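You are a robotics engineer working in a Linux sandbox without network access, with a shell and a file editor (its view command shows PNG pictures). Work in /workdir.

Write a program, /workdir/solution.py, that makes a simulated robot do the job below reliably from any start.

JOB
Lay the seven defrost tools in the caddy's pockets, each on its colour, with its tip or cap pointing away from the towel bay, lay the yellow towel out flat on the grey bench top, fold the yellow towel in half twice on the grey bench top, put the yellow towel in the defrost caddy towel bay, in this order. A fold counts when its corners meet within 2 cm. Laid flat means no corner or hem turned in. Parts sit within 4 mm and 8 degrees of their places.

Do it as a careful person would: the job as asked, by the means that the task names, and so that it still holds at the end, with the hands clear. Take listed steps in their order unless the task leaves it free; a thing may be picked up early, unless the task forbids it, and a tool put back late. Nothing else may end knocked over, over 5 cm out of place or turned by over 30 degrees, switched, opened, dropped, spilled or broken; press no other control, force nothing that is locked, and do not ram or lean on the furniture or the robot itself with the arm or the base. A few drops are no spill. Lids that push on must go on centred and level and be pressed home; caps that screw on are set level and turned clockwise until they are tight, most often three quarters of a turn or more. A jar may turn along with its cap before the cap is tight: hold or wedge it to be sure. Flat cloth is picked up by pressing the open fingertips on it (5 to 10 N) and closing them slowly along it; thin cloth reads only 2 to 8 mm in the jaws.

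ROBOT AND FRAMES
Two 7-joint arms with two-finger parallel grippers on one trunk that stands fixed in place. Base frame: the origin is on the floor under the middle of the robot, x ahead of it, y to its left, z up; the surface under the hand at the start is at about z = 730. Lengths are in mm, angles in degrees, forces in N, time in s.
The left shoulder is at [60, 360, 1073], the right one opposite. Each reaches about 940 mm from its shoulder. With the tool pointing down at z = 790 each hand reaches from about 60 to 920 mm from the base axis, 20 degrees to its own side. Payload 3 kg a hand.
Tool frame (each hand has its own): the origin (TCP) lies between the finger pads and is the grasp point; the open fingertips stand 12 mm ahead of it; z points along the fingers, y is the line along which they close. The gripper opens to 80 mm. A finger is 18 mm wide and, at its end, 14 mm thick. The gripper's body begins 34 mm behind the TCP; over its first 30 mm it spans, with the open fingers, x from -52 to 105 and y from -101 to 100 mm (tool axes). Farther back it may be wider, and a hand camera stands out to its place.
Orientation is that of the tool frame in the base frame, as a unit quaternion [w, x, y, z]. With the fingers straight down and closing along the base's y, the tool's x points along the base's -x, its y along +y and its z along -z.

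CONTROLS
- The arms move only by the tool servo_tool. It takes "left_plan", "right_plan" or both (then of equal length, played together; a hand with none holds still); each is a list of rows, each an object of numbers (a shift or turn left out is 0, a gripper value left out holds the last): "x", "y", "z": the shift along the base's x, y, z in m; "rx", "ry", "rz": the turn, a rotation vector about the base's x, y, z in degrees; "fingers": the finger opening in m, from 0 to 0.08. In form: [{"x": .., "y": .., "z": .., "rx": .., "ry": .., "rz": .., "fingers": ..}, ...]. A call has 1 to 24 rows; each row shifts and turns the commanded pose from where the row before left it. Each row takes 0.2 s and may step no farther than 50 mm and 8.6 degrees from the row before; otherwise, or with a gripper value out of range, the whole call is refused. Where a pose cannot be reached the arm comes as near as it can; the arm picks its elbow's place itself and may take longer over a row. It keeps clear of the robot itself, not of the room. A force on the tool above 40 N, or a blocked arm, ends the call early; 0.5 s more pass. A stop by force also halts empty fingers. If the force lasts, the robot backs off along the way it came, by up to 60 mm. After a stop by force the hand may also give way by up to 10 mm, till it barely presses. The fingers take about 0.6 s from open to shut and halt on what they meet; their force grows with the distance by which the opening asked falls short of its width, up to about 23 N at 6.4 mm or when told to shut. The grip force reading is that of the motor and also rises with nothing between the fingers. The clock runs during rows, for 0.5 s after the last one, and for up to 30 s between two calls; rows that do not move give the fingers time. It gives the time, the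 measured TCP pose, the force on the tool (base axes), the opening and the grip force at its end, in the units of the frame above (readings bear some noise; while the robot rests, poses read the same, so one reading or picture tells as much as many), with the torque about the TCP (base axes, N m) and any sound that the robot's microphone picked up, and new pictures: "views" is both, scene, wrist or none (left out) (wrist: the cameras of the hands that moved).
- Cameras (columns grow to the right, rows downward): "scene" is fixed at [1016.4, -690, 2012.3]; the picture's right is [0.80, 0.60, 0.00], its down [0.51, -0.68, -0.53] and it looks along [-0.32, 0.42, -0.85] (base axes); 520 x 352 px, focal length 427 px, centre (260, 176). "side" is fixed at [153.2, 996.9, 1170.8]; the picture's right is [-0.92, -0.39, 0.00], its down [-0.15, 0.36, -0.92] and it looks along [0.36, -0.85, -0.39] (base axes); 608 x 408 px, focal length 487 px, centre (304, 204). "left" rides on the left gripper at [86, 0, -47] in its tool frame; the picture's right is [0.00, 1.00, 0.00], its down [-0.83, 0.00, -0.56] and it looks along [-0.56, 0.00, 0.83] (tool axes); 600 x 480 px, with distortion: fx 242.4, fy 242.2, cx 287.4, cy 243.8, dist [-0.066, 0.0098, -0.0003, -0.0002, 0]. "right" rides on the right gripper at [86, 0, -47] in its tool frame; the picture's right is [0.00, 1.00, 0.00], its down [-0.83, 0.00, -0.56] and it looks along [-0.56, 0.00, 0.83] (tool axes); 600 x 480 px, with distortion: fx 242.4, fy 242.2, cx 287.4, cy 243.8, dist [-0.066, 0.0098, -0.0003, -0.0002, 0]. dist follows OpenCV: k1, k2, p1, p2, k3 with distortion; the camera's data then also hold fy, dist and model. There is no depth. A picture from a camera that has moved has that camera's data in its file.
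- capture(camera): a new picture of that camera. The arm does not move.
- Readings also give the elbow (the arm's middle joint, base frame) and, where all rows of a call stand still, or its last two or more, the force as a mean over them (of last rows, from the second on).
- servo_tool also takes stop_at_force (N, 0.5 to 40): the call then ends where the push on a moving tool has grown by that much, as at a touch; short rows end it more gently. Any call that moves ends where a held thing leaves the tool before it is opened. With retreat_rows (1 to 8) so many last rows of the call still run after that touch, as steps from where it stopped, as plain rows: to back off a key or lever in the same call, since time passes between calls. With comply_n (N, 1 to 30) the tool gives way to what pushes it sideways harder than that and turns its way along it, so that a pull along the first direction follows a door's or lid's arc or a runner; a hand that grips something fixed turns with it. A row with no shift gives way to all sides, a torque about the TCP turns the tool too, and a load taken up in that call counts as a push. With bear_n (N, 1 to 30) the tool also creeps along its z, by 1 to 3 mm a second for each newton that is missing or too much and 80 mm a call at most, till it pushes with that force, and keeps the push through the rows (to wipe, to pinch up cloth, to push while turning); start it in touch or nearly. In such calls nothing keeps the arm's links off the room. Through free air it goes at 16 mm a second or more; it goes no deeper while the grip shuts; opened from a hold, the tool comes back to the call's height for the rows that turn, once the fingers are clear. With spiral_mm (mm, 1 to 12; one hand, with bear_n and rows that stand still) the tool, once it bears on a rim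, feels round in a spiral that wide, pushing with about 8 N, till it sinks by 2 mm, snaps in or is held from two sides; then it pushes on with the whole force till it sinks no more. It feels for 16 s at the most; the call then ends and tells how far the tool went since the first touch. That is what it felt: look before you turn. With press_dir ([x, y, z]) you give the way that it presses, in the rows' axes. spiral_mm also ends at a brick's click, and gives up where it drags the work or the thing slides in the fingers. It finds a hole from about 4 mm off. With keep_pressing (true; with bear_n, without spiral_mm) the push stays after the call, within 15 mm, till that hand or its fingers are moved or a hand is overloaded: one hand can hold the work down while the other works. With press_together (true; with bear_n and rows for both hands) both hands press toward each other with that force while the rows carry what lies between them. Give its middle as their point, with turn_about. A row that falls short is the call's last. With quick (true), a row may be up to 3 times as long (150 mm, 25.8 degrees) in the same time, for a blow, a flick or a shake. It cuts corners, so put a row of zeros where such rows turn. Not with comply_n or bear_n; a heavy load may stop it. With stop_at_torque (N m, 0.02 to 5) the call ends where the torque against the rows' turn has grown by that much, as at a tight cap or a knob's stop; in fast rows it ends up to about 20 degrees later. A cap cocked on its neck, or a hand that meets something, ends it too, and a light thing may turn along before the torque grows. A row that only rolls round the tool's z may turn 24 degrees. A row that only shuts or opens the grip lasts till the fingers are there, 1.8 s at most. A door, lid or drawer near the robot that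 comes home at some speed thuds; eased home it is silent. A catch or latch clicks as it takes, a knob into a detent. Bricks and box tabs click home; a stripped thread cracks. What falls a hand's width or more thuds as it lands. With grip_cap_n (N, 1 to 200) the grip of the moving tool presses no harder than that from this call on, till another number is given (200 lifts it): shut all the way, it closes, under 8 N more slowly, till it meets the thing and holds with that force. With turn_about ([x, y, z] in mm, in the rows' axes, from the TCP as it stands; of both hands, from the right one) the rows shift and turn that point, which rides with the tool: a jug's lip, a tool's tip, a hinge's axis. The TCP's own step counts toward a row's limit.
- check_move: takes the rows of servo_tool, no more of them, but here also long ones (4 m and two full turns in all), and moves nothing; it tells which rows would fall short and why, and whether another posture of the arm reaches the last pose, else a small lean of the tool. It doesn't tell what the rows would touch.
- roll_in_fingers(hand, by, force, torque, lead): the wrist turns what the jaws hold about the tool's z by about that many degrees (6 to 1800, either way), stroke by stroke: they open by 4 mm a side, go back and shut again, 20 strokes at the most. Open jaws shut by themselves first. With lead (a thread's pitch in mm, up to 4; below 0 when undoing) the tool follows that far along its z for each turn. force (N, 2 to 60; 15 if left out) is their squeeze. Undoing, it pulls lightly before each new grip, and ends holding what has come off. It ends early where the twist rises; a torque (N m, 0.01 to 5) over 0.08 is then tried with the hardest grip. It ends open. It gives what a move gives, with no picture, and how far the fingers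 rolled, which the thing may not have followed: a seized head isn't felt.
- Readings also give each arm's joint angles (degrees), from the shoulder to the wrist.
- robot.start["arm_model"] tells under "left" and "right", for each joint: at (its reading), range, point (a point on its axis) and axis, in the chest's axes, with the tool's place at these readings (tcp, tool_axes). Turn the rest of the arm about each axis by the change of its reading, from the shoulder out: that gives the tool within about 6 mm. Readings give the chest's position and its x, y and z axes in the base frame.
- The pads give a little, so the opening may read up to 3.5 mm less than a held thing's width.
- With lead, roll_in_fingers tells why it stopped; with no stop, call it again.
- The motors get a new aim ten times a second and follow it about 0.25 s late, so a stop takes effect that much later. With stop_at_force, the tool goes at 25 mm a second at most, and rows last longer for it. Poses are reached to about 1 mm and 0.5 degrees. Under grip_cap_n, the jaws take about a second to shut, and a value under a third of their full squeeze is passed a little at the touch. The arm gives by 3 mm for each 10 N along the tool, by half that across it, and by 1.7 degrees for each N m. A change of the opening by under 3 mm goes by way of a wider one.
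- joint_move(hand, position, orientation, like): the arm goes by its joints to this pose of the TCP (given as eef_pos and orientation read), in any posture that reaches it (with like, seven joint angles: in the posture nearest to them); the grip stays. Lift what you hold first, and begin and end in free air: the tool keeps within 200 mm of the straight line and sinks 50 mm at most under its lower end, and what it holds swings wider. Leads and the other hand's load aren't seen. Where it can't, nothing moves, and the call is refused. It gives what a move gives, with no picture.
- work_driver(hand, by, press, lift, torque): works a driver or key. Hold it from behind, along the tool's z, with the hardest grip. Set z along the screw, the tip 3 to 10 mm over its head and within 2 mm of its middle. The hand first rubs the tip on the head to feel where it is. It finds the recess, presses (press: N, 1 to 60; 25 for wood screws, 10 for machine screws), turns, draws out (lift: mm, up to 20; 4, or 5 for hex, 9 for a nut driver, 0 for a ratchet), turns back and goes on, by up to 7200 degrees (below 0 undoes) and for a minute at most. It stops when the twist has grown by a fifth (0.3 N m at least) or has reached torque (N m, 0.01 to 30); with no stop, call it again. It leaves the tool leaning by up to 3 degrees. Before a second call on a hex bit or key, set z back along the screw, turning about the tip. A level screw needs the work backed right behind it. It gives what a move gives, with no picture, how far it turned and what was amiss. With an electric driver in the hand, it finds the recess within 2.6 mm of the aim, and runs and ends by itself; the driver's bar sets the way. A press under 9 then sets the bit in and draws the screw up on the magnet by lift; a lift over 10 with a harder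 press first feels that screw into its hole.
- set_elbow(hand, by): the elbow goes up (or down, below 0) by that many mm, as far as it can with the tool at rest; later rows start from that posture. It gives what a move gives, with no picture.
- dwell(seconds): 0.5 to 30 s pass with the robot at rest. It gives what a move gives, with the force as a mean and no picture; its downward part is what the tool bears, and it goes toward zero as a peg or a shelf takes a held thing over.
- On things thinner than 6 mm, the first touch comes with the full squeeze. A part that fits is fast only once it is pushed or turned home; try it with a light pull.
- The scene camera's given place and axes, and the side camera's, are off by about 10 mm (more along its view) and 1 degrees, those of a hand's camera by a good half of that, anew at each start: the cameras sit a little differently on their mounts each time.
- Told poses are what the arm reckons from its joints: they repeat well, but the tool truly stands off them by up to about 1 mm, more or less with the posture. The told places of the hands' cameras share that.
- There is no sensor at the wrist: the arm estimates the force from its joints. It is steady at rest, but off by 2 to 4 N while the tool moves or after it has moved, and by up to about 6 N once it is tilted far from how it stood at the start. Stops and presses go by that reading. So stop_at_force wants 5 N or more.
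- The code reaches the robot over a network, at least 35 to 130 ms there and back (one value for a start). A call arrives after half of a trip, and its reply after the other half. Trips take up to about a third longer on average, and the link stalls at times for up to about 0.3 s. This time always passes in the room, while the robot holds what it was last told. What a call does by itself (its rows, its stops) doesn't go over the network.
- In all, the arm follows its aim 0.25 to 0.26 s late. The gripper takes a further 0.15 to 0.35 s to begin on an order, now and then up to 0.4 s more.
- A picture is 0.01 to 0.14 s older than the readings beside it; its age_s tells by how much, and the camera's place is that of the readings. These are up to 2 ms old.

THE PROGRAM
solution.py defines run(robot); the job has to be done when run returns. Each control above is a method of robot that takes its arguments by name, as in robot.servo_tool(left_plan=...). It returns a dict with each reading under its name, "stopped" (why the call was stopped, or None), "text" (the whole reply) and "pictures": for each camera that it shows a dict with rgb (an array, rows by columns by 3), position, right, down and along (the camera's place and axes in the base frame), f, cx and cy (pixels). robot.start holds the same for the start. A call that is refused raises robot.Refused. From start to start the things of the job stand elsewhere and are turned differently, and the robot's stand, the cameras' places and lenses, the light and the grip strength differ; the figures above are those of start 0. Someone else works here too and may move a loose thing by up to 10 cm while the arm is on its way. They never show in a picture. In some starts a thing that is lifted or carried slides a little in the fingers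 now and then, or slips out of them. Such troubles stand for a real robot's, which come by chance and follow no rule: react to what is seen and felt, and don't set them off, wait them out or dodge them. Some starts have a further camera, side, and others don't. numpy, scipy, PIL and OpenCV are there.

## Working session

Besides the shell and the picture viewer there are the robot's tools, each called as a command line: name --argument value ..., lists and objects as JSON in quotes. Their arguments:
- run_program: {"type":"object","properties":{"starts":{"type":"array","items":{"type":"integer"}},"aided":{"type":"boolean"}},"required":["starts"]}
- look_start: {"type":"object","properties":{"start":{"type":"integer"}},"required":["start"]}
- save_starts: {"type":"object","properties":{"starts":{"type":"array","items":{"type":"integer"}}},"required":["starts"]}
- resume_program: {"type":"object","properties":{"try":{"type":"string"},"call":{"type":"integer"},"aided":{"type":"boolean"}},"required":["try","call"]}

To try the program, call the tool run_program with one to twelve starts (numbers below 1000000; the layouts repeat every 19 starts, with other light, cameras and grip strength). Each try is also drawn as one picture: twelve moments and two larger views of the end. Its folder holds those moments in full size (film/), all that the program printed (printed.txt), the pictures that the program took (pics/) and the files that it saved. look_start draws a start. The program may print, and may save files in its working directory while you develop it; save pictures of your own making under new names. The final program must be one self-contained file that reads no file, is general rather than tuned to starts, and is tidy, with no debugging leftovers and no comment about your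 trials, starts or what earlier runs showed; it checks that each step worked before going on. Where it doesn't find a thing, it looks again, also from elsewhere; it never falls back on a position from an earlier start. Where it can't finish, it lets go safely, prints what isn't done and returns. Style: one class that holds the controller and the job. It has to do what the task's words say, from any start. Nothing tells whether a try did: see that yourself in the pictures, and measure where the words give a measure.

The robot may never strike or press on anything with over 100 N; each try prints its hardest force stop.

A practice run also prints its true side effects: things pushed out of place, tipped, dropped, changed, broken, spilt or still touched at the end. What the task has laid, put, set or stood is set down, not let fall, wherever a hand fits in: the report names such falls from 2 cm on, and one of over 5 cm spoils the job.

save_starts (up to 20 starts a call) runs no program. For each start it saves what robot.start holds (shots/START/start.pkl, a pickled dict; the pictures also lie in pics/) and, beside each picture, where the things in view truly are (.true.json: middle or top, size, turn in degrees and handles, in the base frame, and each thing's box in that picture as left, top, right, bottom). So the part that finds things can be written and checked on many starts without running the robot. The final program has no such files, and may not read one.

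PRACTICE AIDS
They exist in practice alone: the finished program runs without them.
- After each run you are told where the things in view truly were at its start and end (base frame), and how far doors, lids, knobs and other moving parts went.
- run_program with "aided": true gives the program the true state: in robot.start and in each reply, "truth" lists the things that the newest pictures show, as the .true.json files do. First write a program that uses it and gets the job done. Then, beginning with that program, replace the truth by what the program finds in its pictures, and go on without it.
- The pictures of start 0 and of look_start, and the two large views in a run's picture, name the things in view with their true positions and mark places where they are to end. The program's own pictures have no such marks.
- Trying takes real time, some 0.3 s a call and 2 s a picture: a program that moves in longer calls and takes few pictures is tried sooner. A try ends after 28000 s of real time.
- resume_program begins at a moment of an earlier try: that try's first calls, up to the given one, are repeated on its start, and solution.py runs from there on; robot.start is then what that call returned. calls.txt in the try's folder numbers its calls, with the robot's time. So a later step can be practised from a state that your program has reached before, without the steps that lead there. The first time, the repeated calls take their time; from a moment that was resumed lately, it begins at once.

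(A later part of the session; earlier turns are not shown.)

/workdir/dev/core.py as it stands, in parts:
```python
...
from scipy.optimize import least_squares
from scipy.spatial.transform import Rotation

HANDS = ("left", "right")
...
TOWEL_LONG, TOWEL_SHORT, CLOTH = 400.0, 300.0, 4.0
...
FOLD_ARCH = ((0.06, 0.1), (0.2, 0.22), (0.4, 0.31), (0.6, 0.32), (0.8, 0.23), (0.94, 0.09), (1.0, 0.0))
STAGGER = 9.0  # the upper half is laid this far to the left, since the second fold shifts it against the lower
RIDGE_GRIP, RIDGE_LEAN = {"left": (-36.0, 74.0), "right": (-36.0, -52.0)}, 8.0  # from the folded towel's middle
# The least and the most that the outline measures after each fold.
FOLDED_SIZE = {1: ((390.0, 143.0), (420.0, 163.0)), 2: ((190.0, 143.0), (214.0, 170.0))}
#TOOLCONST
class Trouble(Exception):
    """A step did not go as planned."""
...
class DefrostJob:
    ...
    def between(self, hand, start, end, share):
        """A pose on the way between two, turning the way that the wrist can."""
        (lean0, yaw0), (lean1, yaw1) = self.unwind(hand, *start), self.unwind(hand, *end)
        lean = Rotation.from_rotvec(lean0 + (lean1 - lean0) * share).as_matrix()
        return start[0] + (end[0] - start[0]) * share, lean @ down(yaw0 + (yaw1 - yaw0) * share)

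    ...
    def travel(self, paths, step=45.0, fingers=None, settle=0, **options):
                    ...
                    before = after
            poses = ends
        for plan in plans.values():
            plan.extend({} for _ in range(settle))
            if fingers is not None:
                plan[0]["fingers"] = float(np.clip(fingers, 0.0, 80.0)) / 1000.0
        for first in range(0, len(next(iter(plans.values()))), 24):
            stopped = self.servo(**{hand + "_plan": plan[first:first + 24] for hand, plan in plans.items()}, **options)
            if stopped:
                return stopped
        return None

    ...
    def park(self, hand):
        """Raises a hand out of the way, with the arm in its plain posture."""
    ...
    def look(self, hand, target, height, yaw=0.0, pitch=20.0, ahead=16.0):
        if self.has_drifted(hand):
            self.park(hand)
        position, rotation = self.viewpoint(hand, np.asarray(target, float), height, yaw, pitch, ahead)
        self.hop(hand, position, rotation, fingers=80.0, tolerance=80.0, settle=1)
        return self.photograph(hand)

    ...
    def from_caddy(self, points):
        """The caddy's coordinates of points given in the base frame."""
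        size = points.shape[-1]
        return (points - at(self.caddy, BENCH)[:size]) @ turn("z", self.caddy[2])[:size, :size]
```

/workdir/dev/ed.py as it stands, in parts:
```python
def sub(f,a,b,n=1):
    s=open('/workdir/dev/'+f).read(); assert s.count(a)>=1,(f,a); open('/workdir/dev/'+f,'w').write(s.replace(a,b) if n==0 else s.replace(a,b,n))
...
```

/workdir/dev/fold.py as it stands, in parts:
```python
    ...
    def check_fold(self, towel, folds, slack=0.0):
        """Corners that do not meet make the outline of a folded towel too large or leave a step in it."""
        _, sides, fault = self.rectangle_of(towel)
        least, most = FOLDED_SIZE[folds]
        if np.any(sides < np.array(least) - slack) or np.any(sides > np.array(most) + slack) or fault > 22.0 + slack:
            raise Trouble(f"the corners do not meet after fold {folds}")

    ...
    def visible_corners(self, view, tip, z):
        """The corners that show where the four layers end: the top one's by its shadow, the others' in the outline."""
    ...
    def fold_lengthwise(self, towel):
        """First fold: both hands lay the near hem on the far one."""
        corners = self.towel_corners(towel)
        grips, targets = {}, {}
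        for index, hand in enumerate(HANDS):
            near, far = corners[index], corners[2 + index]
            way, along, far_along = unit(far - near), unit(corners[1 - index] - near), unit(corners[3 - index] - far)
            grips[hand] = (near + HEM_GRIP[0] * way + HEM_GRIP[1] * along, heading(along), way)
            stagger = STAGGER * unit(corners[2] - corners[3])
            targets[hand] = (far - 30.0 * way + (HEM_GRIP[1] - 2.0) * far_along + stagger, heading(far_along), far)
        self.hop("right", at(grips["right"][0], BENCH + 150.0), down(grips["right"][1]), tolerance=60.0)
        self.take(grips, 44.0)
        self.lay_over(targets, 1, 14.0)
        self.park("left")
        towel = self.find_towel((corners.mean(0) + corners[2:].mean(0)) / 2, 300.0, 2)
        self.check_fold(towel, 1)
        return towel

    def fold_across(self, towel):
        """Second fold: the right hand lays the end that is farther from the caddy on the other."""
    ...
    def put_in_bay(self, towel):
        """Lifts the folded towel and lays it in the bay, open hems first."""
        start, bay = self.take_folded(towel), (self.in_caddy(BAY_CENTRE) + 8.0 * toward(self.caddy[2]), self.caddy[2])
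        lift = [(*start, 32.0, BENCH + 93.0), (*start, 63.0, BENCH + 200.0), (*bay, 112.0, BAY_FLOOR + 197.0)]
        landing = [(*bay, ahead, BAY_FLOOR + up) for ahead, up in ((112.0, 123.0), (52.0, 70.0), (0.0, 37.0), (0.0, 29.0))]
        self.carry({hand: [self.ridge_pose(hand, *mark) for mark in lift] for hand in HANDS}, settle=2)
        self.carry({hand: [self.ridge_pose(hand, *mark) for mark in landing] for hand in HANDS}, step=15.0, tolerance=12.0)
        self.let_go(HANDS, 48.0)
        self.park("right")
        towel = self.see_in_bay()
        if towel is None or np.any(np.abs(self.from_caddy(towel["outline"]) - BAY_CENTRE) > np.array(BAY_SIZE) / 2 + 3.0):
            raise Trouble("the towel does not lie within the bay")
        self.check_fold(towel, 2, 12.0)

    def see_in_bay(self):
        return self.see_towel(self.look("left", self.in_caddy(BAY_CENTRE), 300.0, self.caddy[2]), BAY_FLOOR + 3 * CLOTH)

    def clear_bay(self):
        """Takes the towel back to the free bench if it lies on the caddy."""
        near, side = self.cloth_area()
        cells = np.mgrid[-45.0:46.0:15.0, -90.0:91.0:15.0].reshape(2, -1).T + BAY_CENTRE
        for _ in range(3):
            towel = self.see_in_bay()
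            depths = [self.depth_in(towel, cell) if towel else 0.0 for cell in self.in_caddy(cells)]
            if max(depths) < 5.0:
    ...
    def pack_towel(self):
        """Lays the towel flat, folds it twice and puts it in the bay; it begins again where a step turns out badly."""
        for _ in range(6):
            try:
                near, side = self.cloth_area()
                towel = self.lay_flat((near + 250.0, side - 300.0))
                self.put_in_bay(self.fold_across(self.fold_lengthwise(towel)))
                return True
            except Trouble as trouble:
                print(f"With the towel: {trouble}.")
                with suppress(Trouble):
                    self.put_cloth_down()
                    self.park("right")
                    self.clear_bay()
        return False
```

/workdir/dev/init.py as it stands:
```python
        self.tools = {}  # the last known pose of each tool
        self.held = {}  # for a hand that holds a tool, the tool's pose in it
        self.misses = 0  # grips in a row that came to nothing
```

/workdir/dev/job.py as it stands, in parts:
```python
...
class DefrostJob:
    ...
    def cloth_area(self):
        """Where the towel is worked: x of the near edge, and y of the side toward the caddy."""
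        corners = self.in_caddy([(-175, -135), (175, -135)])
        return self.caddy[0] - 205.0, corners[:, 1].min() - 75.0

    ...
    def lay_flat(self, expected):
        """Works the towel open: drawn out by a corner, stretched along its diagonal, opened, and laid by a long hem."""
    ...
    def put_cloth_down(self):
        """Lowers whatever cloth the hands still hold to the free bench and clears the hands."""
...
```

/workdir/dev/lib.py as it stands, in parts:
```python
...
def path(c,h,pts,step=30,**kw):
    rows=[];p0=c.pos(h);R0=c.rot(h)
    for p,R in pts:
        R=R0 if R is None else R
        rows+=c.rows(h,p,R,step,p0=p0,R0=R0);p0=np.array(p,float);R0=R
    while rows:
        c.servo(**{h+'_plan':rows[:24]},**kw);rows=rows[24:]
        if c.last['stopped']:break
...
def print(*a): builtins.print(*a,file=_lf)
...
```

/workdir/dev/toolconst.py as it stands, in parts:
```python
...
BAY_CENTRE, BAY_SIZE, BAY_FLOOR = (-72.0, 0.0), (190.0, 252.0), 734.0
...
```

View /workdir/dev/m1.png

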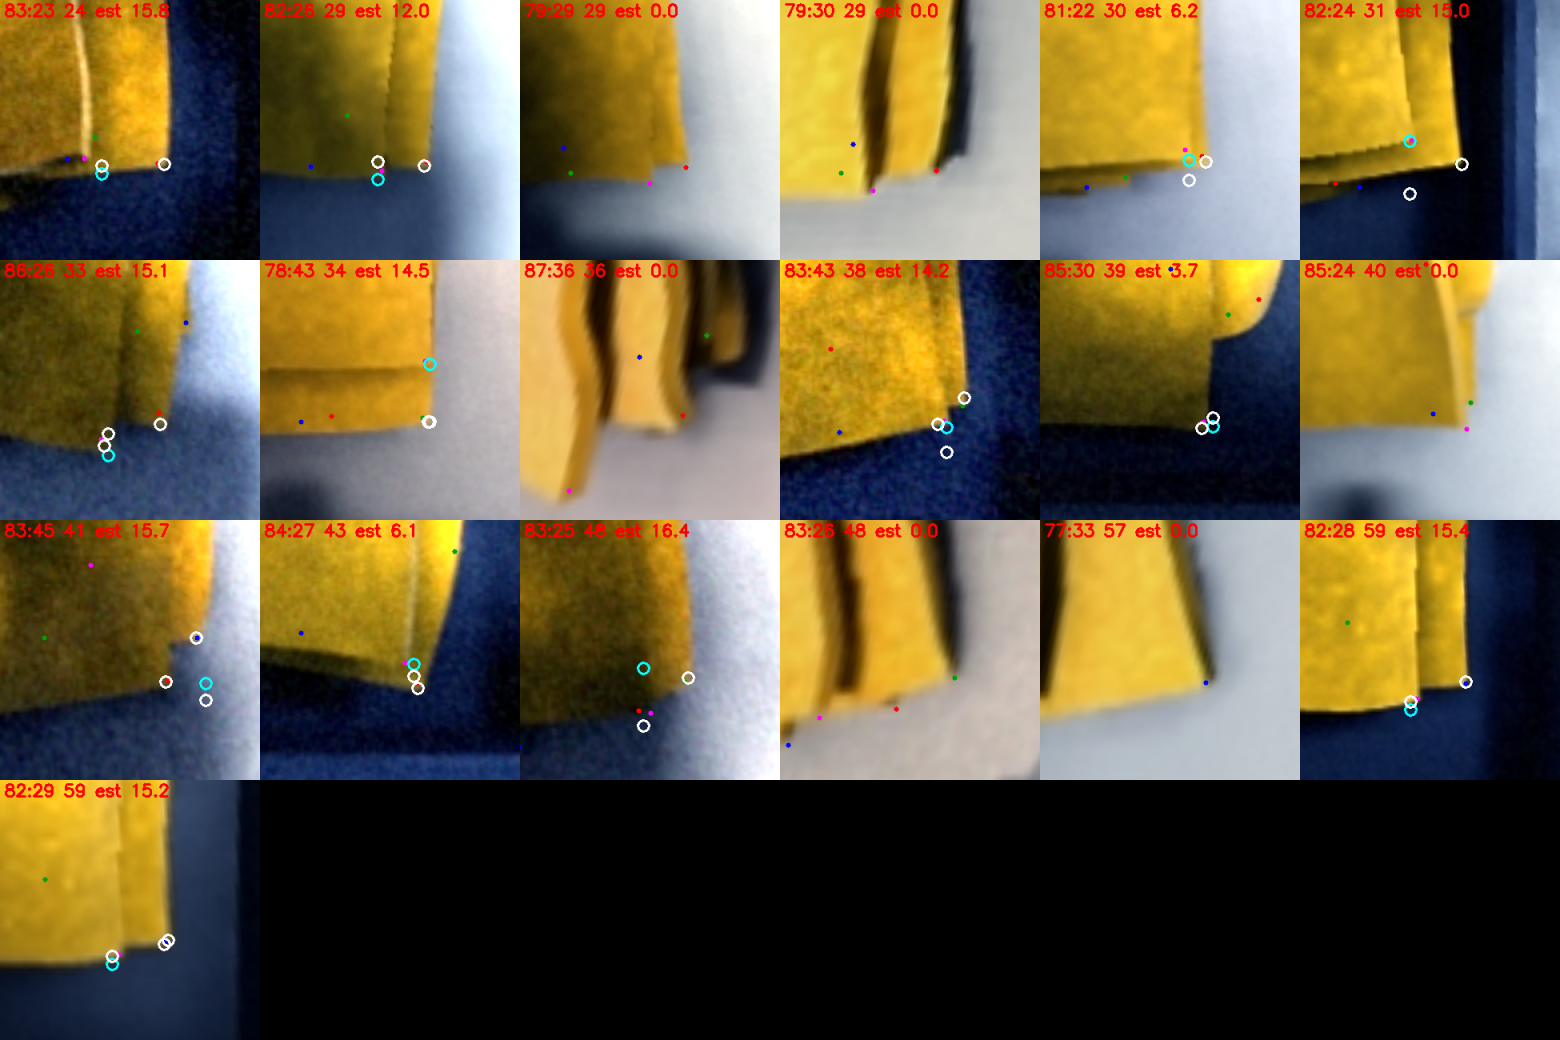

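```bash
cd /workdir; python3 - <<'E'
import sys; sys.path.insert(0,'dev')
from ed import *
sub('core.py','STAGGER = 9.0 ','STAGGER = 10.0 ')
sub('core.py','''RIDGE_GRIP, RIDGE_LEAN''','''FLAP = {"left": 27.0, "right": 30.0}  # the pinched cloth opens out this far beyond the hand that lets it go
RIDGE_GRIP, RIDGE_LEAN''')
sub('core.py','FOLDED_SIZE = {1: ((390.0, 143.0), (420.0, 163.0)), 2: ((190.0, 143.0), (214.0, 170.0))}','''FOLDED_SIZE = {1: ((400.0, 143.0), (422.0, 153.4)), 2: ((195.0, 143.0), (211.0, 158.0))}
VISIBLE_GAP = 16.0  # the most between the corners that show, which leaves a margin for those that are hidden''')
sub('core.py','from scipy.spatial.transform','from scipy.spatial.distance import pdist\nfrom scipy.spatial.transform')
sub('core.py','''            if stopped:
                raise Trouble(stopped)''','''            if stopped and "other arm" not in stopped:
                raise Trouble(stopped)''')
sub('init.py','''        self.misses''','''        self.leeway = 0.0  # mm by which the checks of a fold are eased
        self.misses''')
sub('fold.py','far - 30.0 * way','far - FLAP[hand] * way')
sub('fold.py','''        least, most = FOLDED_SIZE[folds]
''','''        (least, most), slack = FOLDED_SIZE[folds], slack + self.leeway
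''')
sub('fold.py','''for hand in HANDS}, settle=2)''','''for hand in HANDS}, step=24.0, settle=2)''')
between('fold.py','''        self.park("right")
        towel = self.see_in_bay()
        if towel is None''','''    def see_in_bay''','''        self.park("right")
        self.check_bay()

    def check_bay(self):
        """Checks that the towel lies within the bay, and from close by that its corners still meet."""
        towel = self.see_in_bay()
        if towel is None or np.any(np.abs(self.from_caddy(towel["outline"]) - BAY_CENTRE) > np.array(BAY_SIZE) / 2 + 3.0):
            raise Trouble("the towel does not lie within the bay")
        self.check_fold(towel, 2, 11.0)
        tip = towel["outline"][np.argmax(towel["outline"].sum(1))]
        view = self.look("left", tip - (23.0, 53.0), 160.0, self.caddy[2], ahead=14.0)
        gap = pdist(self.visible_corners(view, tip, BAY_FLOOR + 3.5 * CLOTH)).max()
        if gap > VISIBLE_GAP + self.leeway:
            raise Trouble(f"the corners lie {gap:.0f} mm apart in the bay")

''')
s=open('dev/fold.py').read()
s=s[:s.index('        for _ in range(6):\n            try:')]+'''        for attempt in range(10):
            self.leeway = max(0.0, 2.0 * (attempt - 5))
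            try:
                if attempt:
                    self.clear_bay()
                near, side = self.cloth_area()
                towel = self.lay_flat((near + 250.0, side - 300.0))
                self.put_in_bay(self.fold_across(self.fold_lengthwise(towel)))
                return True
            except Trouble as trouble:
                print(f"With the towel: {trouble}.")
                with suppress(Trouble):
                    self.put_cloth_down()
                    self.park("right")
        return False
'''
open('dev/fold.py','w').write(s)
E
python3 dev/build.py; cat dev/toolconst.py dev/shapes.py dev/see.py dev/seetools.py
```

```text
# The caddy, in its own frame: x runs from the towel bay to the pockets.
RIM, POCKET_FLOOR, POCKET_MARGIN = 754.0, 746.7, 2.6
BAY_CENTRE, BAY_SIZE, BAY_FLOOR = (-72.0, 0.0), (190.0, 252.0), 734.0
SPARE_SPOT = (-90.0, -225.0, 0.0)  # on the free bench beside the bay
# Each pocket's centre, the length and width of its coloured floor, and that colour.
POCKETS = {
    "seal wax stick": (99.5, -114.8, 80.0, 24.0, (235, 125, 40)),
    "probe thermometer": (99.5, -71.4, 110.0, 28.0, (215, 35, 45)),
    "door wedge": (63.5, -29.0, 50.0, 22.0, (25, 75, 220)),
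    "drain bung": (130.5, -29.0, 60.0, 22.0, (18, 20, 28)),
    "de-icer spray": (99.5, 16.6, 100.0, 34.0, (225, 228, 235)),
    "seal brush": (99.5, 60.3, 120.0, 18.0, (25, 150, 70)),
    "frost scraper": (99.5, 106.7, 120.0, 40.0, (240, 220, 60)),
}


def block(start, end, width, height, bevel=2.5):
    """Corners of a box with bevelled edges that lies along x on the plane z = 0."""
    half = np.array([end - start, width, height]) / 2
    signs = np.array(list(np.ndindex(2, 2, 2))) * 2 - 1
    return np.vstack([signs * (half - bevel * (1 - axis)) for axis in np.eye(3)]) + ((start + end) / 2, 0, height / 2)


def taper(*sections):
    """Corners of a body given by its cross sections (x, width, bottom, top)."""
    return np.array([(x, side * width / 2, z) for x, width, *levels in sections for side in (-1, 1) for z in levels], float)


# Each tool's convex parts with their colours, the body first; labels and bristles count as "textured".
# The tool lies on z = 0 and its tip points along x.
SHAPES = {
    "door wedge": [("blue", taper((-25, 22, 0, 24), (-7.5, 22, 0, 24), (25, 22, 0, 5)))],
    "drain bung": [("black", block(-30, -2, 22, 22)), ("black", block(-2, 30, 13.5, 13.5))],
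    "de-icer spray": [("white", block(-50, 22, 34, 22)), ("blue", block(22, 50, 20.5, 18)),
                      ("textured", taper((-39.5, 15.5, 22), (11, 15.5, 22)))],
    "probe thermometer": [("red", block(-55, 3, 28, 20)), ("black", block(3, 55, 10, 10)),
                          ("textured", taper((-22, 20.5, 20), (-9.5, 20.5, 20)))],
    "seal wax stick": [("orange", block(-40, 8, 24, 20)), ("white", block(8, 40, 24, 20)),
                       ("lettered", taper((-32.5, 5.5, 20), (0, 5.5, 20)))],
    "seal brush": [("green", block(-60, 60, 18, 17.5)), ("textured", taper((17, 13.5, 17.5, 30), (56, 13.5, 17.5, 30)))],
    "frost scraper": [("yellow", block(-60, 12, 22, 20)), ("yellow", taper((12, 22, 0, 16), (60, 40, 0, 2)))],
}
CORNERS = {name: np.vstack([corners for _, corners in parts]) for name, parts in SHAPES.items()}
UPTURNED_PITCH = {"door wedge": 30, "seal brush": -8}  # how a tool slopes when it rests upside down
# Each colour's hue, how far it may stray, and the saturation that tells it from the surroundings.
HUES = {"red": (347.0, 17.0, 0.32), "orange": (21.0, 16.0, 0.34), "yellow": (57.0, 20.0, 0.3),
        "green": (138.0, 24.0, 0.46), "blue": (226.0, 20.0, 0.69)}
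# The colour that each tool is sought by, and where along the tool it shows most. Tools that share one come in this order.
SOUGHT = {"probe thermometer": ("red", -26.0), "de-icer spray": ("blue", 36.0), "seal wax stick": ("orange", -16.0),
          "seal brush": ("green", -10.0), "frost scraper": ("yellow", 0.0), "door wedge": ("blue", 0.0),
          "drain bung": ("black", 0.0)}
# Where along each long tool the right hand takes it over from the left.
HANDOVER = {"de-icer spray": 12.0, "probe thermometer": 30.0, "seal wax stick": 29.0, "seal brush": 6.0, "frost scraper": 4.0}
# Where along each tool the fingers may go, and how many mm of room each place is worth less than the best.
GRIPS = {
    "door wedge": ((-10, 0), (-15, 0.5), (-4, 1)),
    "drain bung": ((-14, 0), (-20, 0.8), (-8, 0.8), (12, 4)),
    "de-icer spray": ((-10, 0), (-20, 0.5), (2, 0.5), (-30, 1.5), (12, 1.5), (-42, 3), (36, 3)),
    "probe thermometer": ((-18, 0), (-9, 0.5), (-28, 0.5), (-38, 1.5), (-47, 3)),
    "seal wax stick": ((-4, 0), (-14, 0.5), (20, 1), (-24, 1.5), (-32, 2.5), (31, 2.5)),
    "seal brush": ((0, 0), (-12, 0.5), (-24, 1), (-36, 2), (-50, 3), (30, 2), (48, 3)),
    "frost scraper": ((-6, 0), (-16, 0.5), (-28, 1), (-40, 2), (-50, 3)),
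}
    # ----------------------------------------------------- seeing the caddy

    @staticmethod
    def chroma(rgb):
        """Red against green and yellow against blue, whatever the brightness."""
        red, green, blue = np.moveaxis(np.asarray(rgb, np.float32), -1, 0)
        total = red + green + blue + 60.0
        return np.stack([(red - green) / total, ((red + green) / 2 - blue) / total], -1)

    def match_pockets(self, view):
        """The caddy's pose that best explains the row of colours in a view, and how well it does."""
        low, size, scale = np.array([150.0, -450.0]), (900.0, 1300.0), 3.0
        image = self.from_above(view, self.chroma(view["rgb"]), low, size, scale, POCKET_FLOOR)
        image += np.random.default_rng(0).normal(0.0, 0.01, image.shape).astype(np.float32)
        best = (-1.0, None)
        for yaw in np.arange(-40.0, 41.0, 4.0):
            rotation = turn("z", yaw)[:2, :2]
            half = np.ceil(np.abs(rotation) @ (66.0, 130.0) / scale).astype(int)
            pattern = np.full((*(2 * half + 1), 3), (60, 70, 95), np.uint8)
            for x, y, length, width, colour in POCKETS.values():
                box = (x - 99.5, y) + np.array([(-1, -1), (1, -1), (1, 1), (-1, 1)]) * (length / 2, width / 2)
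                cv2.fillConvexPoly(pattern, np.round(box @ rotation.T / scale + half)[:, ::-1].astype(np.int32), colour)
            scores = cv2.matchTemplate(image, self.chroma(pattern), cv2.TM_CCOEFF_NORMED)
            cell = np.unravel_index(np.argmax(scores), scores.shape)
            if scores[cell] > best[0]:
                best = (float(scores[cell]), np.append(low + (cell + half) * scale - 99.5 * toward(yaw), yaw))
        return best

    def pocket_edges(self, view, names, reach):
        """Points on these pockets' outlines, the pixels near which they show, and the directions across them there."""
        points, normals = [], []
        for name in set(names) - {"drain bung"}:
            x, y, length, width, _ = POCKETS[name]
            for normal, depth, span in ((0, length, width), (90, width, length), (180, length, width), (270, width, length)):
                for along in np.linspace(-0.5, 0.5, max(3, int(span / 8))) * (span - 8.0):
                    points.append(at((x, y) + toward(normal) * (depth / 2 + 0.25) + toward(normal + 90) * along, 0.0))
                    normals.append(at(toward(normal), 0.0))
        floor, normals = np.array(points) + (POCKET_FLOOR - BENCH) * UP, np.array(normals)
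        rim = floor + POCKET_MARGIN * normals + (RIM - POCKET_FLOOR) * UP
        low, high, side, out = (self.project(view, self.in_caddy(p))
                                for p in (floor, rim, floor + np.cross(normals, UP), floor + normals))
        across = (side - low)[:, ::-1] * (1.0, -1.0)
        across *= (np.sign((across * (out - low)).sum(1)) / np.maximum(np.linalg.norm(across, axis=1), 1e-6))[:, None]
        gap = ((high - low) * across).sum(1)
        hidden = (gap < 0)[:, None]
        steps = np.arange(-reach - 1.0, reach + 1.01, 0.25)
        lines = (np.where(hidden, high, low)[:, None] + steps[:, None] * across[:, None]).astype(np.float32)
        colours = cv2.remap(view["rgb"].astype(np.float32), lines[..., 0], lines[..., 1], cv2.INTER_CUBIC)
        inner, outer = colours[:, :-8], colours[:, 8:]
        contrast = np.linalg.norm(inner - outer, axis=2) * (outer.max(2) < inner.max(2) + 20.0)
        clear = cv2.remap(self.unblocked(view), lines[..., 0], lines[..., 1], cv2.INTER_NEAREST).min(1) > 0
        good = clear & (contrast.max(1) > 22.0) & ((gap < 0) | (gap > 1.2))
        found = lines[np.arange(len(lines)), contrast.argmax(1) + 4]
        return np.where(hidden, rim, floor)[good], found[good], across[good]

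    def adjust_to_pockets(self, views, edges, hands):
        """Fits the caddy's pose and these hands' camera mounts to edge points; returns the share of them that agree."""
        spread = np.tile([6.0, 6.0, 8.0, 0.8, 0.8, 0.8], len(hands))

        def misfit(values):
            self.caddy = values[:3]
            self.mount.update(zip(hands, values[3:].reshape(-1, 6)))
            return np.concatenate([((self.project(view, self.in_caddy(points)) - found) * across).sum(1)
                                   for view, (points, found, across) in zip(views, edges)] + [0.5 * values[3:] / spread])

        if sum(len(points) for points, _, _ in edges) < 12:
            return 0.0
        fit = least_squares(misfit, np.concatenate([self.caddy] + [self.mount[hand] for hand in hands]),
                            loss="soft_l1", f_scale=0.3, max_nfev=40)
        return float(np.mean(np.abs(misfit(fit.x)) < 0.8))

    def fit_pockets(self, views, names, hands=(), reaches=(8.0, 5.0, 3.0, 2.0)):
        for reach in reaches:
            agreement = self.adjust_to_pockets(views, [self.pocket_edges(view, names, reach) for view in views], hands)
        return agreement

    def find_caddy(self):
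        """Searches the bench from high up for the row of pockets."""
        for place in ((520.0, 170.0), (560.0, -100.0), (520.0, 420.0), (620.0, 170.0)):
            view = self.look("left", place, 440.0)
            score, self.caddy = self.match_pockets(view)
            if score > 0.6:
                return view
        raise Trouble("the caddy was not found")

    def calibrate(self):
        """Finds the caddy and, from views of its pockets from several sides, how each camera sits on its hand."""
        # Each look: the point looked at in the caddy's frame, the hand's yaw, the camera's height and the hand's pitch.
        looks = {"left": (((75, 0), 0, 200, 10), ((75, 130), 0, 230, 10), ((75, -130), 0, 230, 10), ((75, 0), 60, 215, 12),
                          ((75, 0), -75, 215, 12), ((75, 0), -150, 400, 5)),
                 "right": (((75, -40), 0, 260, 5), ((75, -210), 0, 300, 5), ((75, -50), 45, 380, 20),
                           ((75, -50), 105, 300, 5))}
        for _ in range(3):
            self.park("right")
            views = [self.find_caddy()]
            for hand in HANDS:
                views += [self.look(hand, self.in_caddy(point), height, yaw + self.caddy[2], pitch, 8.0)
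                          for point, yaw, height, pitch in looks[hand]]
                self.park(hand)
            edges = []
            for view in views:
                self.caddy = self.match_pockets(view)[1]
                self.fit_pockets([view], POCKETS, [view["hand"]])
                edges.append(self.pocket_edges(view, POCKETS, 2.0))
                self.mount[view["hand"]] = np.zeros(6)
            self.adjust_to_pockets(views, edges, HANDS)
            if self.fit_pockets(views, POCKETS, HANDS, reaches=(3.0, 2.0)) > 0.75:
                return
            self.mount = {hand: np.zeros(6) for hand in HANDS}
        raise Trouble("the cameras could not be calibrated on the caddy")
    # ----------------------------------------------------- seeing the tools

    def colour_map(self, view, colour):
        """How surely each pixel has this colour, from 0 to 1; "clear" marks what the hand does not cover."""
        maps = view.setdefault("maps", {})
        if not maps:
            rgb = maps["rgb"] = cv2.GaussianBlur(view["rgb"].astype(np.float32), (0, 0), 0.7)
            maps["hue"], _, maps["value"] = cv2.split(cv2.cvtColor(rgb, cv2.COLOR_RGB2HSV))
            maps["saturation"] = (maps["value"] - rgb.min(2)) / (maps["value"] + 8.0)
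            maps["clear"] = (self.unblocked(view) > 0).astype(np.float32)
        if colour not in maps:
            value, saturation = maps["value"], maps["saturation"]
            chroma = value * saturation
            if colour in HUES:
                hue, stray, least = HUES[colour]
                terms = [(stray - np.abs(wrap(maps["hue"] - hue))) / 8.0, (value - 12.0) / 10.0,
                         np.maximum((saturation - least) / 0.16, (chroma - 85.0) / 30.0)]
            elif colour == "black":
                ground = cv2.morphologyEx(value, cv2.MORPH_CLOSE, np.ones((101, 101), np.uint8))
                terms = [(0.42 + ground / 2500.0 - value / (ground + 4.0)) / 0.24, (32.0 + 0.06 * value - chroma) / 16.0]
            elif colour == "textured":
                pale = maps["rgb"].min(2)
                ripple = cv2.GaussianBlur(np.abs(pale - cv2.medianBlur(pale.astype(np.uint8), 7)), (0, 0), 2.0)
                terms = [ripple / (cv2.GaussianBlur(value, (0, 0), 2.0) + 20.0) / 0.035 - 1.0]
            elif colour == "lettered":
                smooth = cv2.GaussianBlur(value, (0, 0), 0.7)
                ground = cv2.morphologyEx(smooth, cv2.MORPH_CLOSE, np.ones((9, 9), np.uint8))
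                terms = [cv2.GaussianBlur((ground - smooth) / (ground + 10.0), (0, 0), 2.0) / 0.02 - 1.0]
            else:
                limit = 14.0 + 0.12 * value + 28.0 * np.clip(1.5 - np.abs(maps["hue"] - 215.0) / 30.0, 0.0, 1.0)
                terms = [(limit - chroma) / 16.0, (value - 30.0) / 30.0]
            maps[colour] = np.prod([np.clip(0.5 + term, 0.0, 1.0) for term in terms], axis=0)
        return maps[colour]

    def draw_tool(self, view, name, pose):
        """An image that numbers the tool's parts from 1 where they show, and each part's outline as corners and pixels."""
        place, rotation = pose
        shapes = [corners for _, corners in SHAPES[name]]
        eye = (self.camera(view)[0] - place) @ rotation
        body = shapes[0].max(0) - 0.1
        order = [1] + [2 * np.any((part.min(0) > body) & (eye > part.min(0))) for part in shapes[1:]]
        pixels = self.project(view, CORNERS[name] @ rotation.T + place).astype(np.float32)
        pixels = np.split(pixels, np.cumsum([len(part) for part in shapes]))
        image, outlines = np.zeros(view["rgb"].shape[:2], np.uint8), {}
        for index in np.argsort(order, kind="stable"):
            hull = cv2.convexHull(pixels[index], returnPoints=False)[:, 0]
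            cv2.fillConvexPoly(image, np.round(8 * pixels[index][hull]).astype(np.int32), int(index) + 1, shift=3)
            outlines[index] = (shapes[index][hull], pixels[index][hull])
        return image, outlines

    def colour_match(self, views, name, pose):
        """How well the colours agree inside the tool's outline: as a sum over the pixels, and as a share of them."""
        total, hits, count = 0.0, 0.0, 1.0
        for view in views:
            image, _ = self.draw_tool(view, name, pose)
            x, y, width, height = cv2.boundingRect(image)
            window = np.s_[y:y + height, x:x + width]
            for number, (colour, _) in enumerate(SHAPES[name], 1):
                inside = (image[window] == number) * self.colour_map(view, "clear")[window]
                inside *= 4.0 if colour == "lettered" else 1.0
                found = (inside * self.colour_map(view, colour)[window]).sum()
                total += found - inside.sum() * (0.75 if colour == "white" else 0.4)
                hits, count = hits + found, count + inside.sum()
        return total, hits / count

    def tool_edges(self, view, name, pose, reach):
        """Points on the tool's outline, the directions across it, how far off the picture's edge lies and how clear it is."""
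        image, outlines = self.draw_tool(view, name, pose)
        colours = np.array([""] + [colour for colour, _ in SHAPES[name]])
        steps = np.arange(-reach - 3.0, reach + 3.01, 0.5)
        found = [(np.zeros((0, 3)), np.zeros((0, 2)), np.zeros(0), np.zeros(0))]
        for index, (corners, pixels) in outlines.items():
            sides = np.roll(pixels, -1, 0) - pixels
            lengths = np.maximum(np.linalg.norm(sides, axis=1), 1e-3)
            marks = np.interp(np.arange(0.0, min(lengths.sum(), 2000.0), 3.0), np.append(0.0, np.cumsum(lengths)),
                              np.arange(len(sides) + 1))
            side = np.minimum(marks.astype(int), len(sides) - 1)
            points = corners[side] + (marks - side)[:, None] * (np.roll(corners, -1, 0) - corners)[side]
            across = (sides[:, ::-1] * (1.0, -1.0) / lengths[:, None])[side]
            centres = self.project(view, points @ pose[1].T + pose[0])
            lines = (centres[:, None] + steps[:, None] * across[:, None]).astype(np.float32)

            def sample(picture, mode=cv2.INTER_LINEAR):
                return cv2.remap(picture, lines[..., 0], lines[..., 1], mode)

            colour, middle = colours[index + 1], len(steps) // 2
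            numbers = sample(image, cv2.INTER_NEAREST)
            shown = (numbers[:, middle - 3] == index + 1) & (colours[numbers[:, middle + 4]] != colour)
            shown &= (sample(self.colour_map(view, "clear")).min(1) > 0.5) & (colour != "lettered")
            if colour == "black":
                shown &= ~self.in_pocket(self.on_plane(view, lines[:, middle + 4], RIM), name, POCKET_MARGIN + 0.5)
            own = sample(self.colour_map(view, colours[1] if colour == "textured" else colour))
            rgb = np.sqrt(sample(self.colour_map(view, "rgb")) + 8.0)
            slope = np.linalg.norm(rgb[:, 8:-4] - rgb[:, 4:-8], axis=2)
            inner, outer = own[:, :-12], own[:, 12:]
            if colour == "textured":
                shown &= numbers[:, middle + 4] == 1
                clarity = slope * np.maximum(outer - inner, 0.0) ** 0.5
            elif colour == "white":
                clarity = slope * inner
            elif colour == "black":
                clarity = np.maximum((rgb[:, 8:-4] - rgb[:, 4:-8]).sum(2), 0.0) * 0.6 * inner ** 0.5
            else:
                clarity = slope * np.maximum(inner - outer, 0.0) ** 0.5
            best = (clarity * (1.0 - 0.3 * (steps[6:-6] / reach) ** 2)).argmax(1)
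            rows, near = np.arange(len(best))[:, None], np.clip(best[:, None] + np.arange(-2, 3), 0, slope.shape[1] - 1)
            offsets = (steps[6:-6][near] * slope[rows, near] ** 3).sum(1) / (slope[rows, near] ** 3 + 1e-9).sum(1)
            clarity = np.clip(clarity[rows[:, 0], best] - 0.25, 0.0, 1.0)
            found.append((points[shown], across[shown], offsets[shown], clarity[shown]))
        return [np.concatenate(column) for column in zip(*found)]

    def fit_tool(self, views, name, pose, reaches=(10.0, 7.0, 5.0, 3.0, 2.0), spread=(20.0, 20.0, 8.0, 8.0, 8.0, 20.0)):
        """Moves a pose till the tool's outline lies on the edges in the views; also gives the share of it that does.

        The spread says how far the pose may be off: shifts along and turns about the tool's axes.
        """
        def shifted(base, change):
            return base[0] + base[1] @ change[:3], base[1] @ Rotation.from_rotvec(change[3:], degrees=True).as_matrix()

        total, stiffness, share = np.zeros(6), 25.0 / np.square(spread), 0.0
        for reach in reaches:
            poses = [shifted(pose, change) for change in np.eye(7, 6, -1) * 0.1]
            slopes, offsets, clarity = [], [], []
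            for view in views:
                points, across, *edges = self.tool_edges(view, name, pose, reach)
                pixels = self.project(view, np.array([points @ rotation.T + place for place, rotation in poses]))
                slopes.append(((pixels[1:] - pixels[0]) * across).sum(2).T / 0.1)
                offsets.append(edges[0])
                clarity.append(edges[1])
            slopes, offsets, clarity = (np.concatenate(column) for column in (slopes, offsets, clarity))
            if clarity.sum() < 10.0:
                return pose, 0.0
            change = np.zeros(6)
            for scale in (reach, reach / 2, max(reach / 4, 0.8), max(reach / 6, 0.8)):
                weights = clarity / (1.0 + ((offsets - slopes @ change) / scale) ** 2)
                change = np.linalg.solve((slopes.T * weights) @ slopes + np.diag(stiffness),
                                         (slopes.T * weights) @ offsets - stiffness * total)
            pose, total = shifted(pose, change), total + change
            share = float(np.mean(clarity * np.exp(-0.5 * (offsets - slopes @ change) ** 2)))
        return pose, share

    def colour_patches(self, views, colour, low, size, floor, hidden):
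        """Middles of the patches of a colour on which the views agree for tools at this level, likeliest first."""
        hits, seen, scale = 0.0, 0.0, 2.0
        for view in views:
            clear = self.colour_map(view, "clear")
            free = np.prod([clear] + [cv2.dilate(self.draw_tool(view, *tool)[0], np.ones((7, 7), np.uint8)) == 0
                                      for tool in hidden], axis=0).astype(np.float32)
            both = self.from_above(view, np.dstack([self.colour_map(view, colour) * free, clear]), low, size, scale, floor + 17)
            hits, seen = hits + both[..., 0], seen + both[..., 1]
        evidence = cv2.GaussianBlur(hits / np.maximum(seen, min(len(views), 2.0)), (0, 0), 1.2)
        count, labels = cv2.connectedComponents((evidence > 0.56).astype(np.uint8))
        patches = []
        for cells in (np.argwhere(labels == label) for label in range(1, count)):
            middle, sides, _ = cv2.minAreaRect(cells.astype(np.float32))
            if len(cells) >= 20 and max(sides) * scale < 170.0:
                middle = low + scale * np.array(middle)
                patches.append((self.over_pockets(middle), -min(len(cells), 200), -evidence[tuple(cells.T)].mean(), middle))
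        return [patch[-1] for patch in sorted(patches, key=lambda patch: patch[:3])]

    def in_pocket(self, points, name, margin):
        x, y, length, width, _ = POCKETS[name]
        return np.all(np.abs(self.from_caddy(points[:, :2]) - (x, y)) < np.array([length, width]) / 2 + margin, axis=1)

    def over_pockets(self, xy):
        x, y = self.from_caddy(xy[:2])
        return bool(30.0 < x < 170.0 and abs(y) < 132.0)

    @staticmethod
    def middle_of(name, pose=(np.zeros(3), np.eye(3))):
        return pose[0] + pose[1][:, 2] * SHAPES[name][0][1][:, 2].max() / 2

    def pose_at(self, views, name, patch, floor, thorough):
        """The tool's likeliest pose at a patch of its colour, and a score for it, which is over 1 for a clear sight."""
        floor = max(floor, POCKET_FLOOR) if self.over_pockets(patch) else floor
        level, anchor = max(floor, BENCH + 4.0) + self.middle_of(name)[2], SOUGHT[name][1]

        def slid(yaw, roll=0, pitch=0):
            rotation = turn("z", yaw) @ turn("y", pitch) @ turn("x", roll)
            poses = [(at(patch - (anchor + shift) * toward(yaw), level) - rotation @ self.middle_of(name), rotation)
                     for shift in (-21.0, -10.0, 0.0, 10.0)]
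            return max(((self.colour_match(views, name, pose)[0], pose) for pose in poses), key=lambda found: found[0])

        matches = {yaw: slid(yaw)[0] for yaw in range(0, 360, 15)}
        first = max(matches, key=matches.get)
        yaws = [first, max((yaw for yaw in matches if abs(wrap(yaw - first)) > 140), key=matches.get)]
        if thorough:
            shares = {yaw: self.fit_tool(views, name, slid(yaw, 180)[1], (14.0, 10.0, 6.0, 3.0))[1] for yaw in matches}
            yaws = {*yaws, *sorted(shares, key=shares.get)[-3:]}
        fits = []
        for yaw in yaws:
            for rest in ((0, 0), (90, 0), (-90, 0), (180, UPTURNED_PITCH.get(name, 0))):
                pose = slid(yaw, *rest)[1]
                for reaches in ((14.0, 10.0, 8.0),) * thorough + ((12.0, 9.0, 6.0), (5.0, 3.0, 2.0)):
                    pose, share = self.fit_tool(views, name, pose, reaches)
                tilt, (total, agreement) = angle_between(pose[1][:, 2], UP), self.colour_match(views, name, pose)
                lowest = (CORNERS[name] @ pose[1][2]).min() + pose[0][2]
                if total > 0 and abs(pose[1][2, 0]) < 0.68 and min(floor, POCKET_FLOOR) - 7.0 < lowest < RIM + 26.0:
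                    as_before = name in self.tools and np.trace(pose[1].T @ self.tools[name][1]) > 2.6
                    fits.append((pose, share + agreement - 0.4 - 0.03 * round(tilt / 90.0) + 0.03 * as_before, total))
        most = max((total for _, _, total in fits), default=1.0)
        return max(((pose, score + 0.5 * (total / most - 1.0)) for pose, score, total in fits), key=lambda fit: fit[1],
                   default=(None, 0.0))

    def find_tool(self, views, name, low, size, dismissed=()):
        """Searches a part of the bench in these views, a second time if the sight is not clear; gives the pose or None."""
        colour = SOUGHT[name][0]
        hidden = [(other, pose) for other, pose in self.tools.items()
                  if other != name and any(colour == part[0] for part in SHAPES[other])]
        patches = [(patch, floor) for floor in (BENCH, RIM + 4.0)
                   for patch in self.colour_patches(views, colour, np.asarray(low, float), size, floor, hidden)[:5]]
        best, least = None, 0.0
        for thorough in (False, True):
            for patch, floor in patches if least < 1.12 else ():
                pose, score = self.pose_at(views, name, patch, floor, thorough)
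                if pose is None or any(np.linalg.norm(pose[0][:2] - place) < 25.0 for place in dismissed):
                    continue
                if score > max(least, 0.8 + 0.12 * self.over_pockets(patch) + 0.1 * thorough):
                    best, least = pose, score
                if least > 1.2:
                    break
        return best
```

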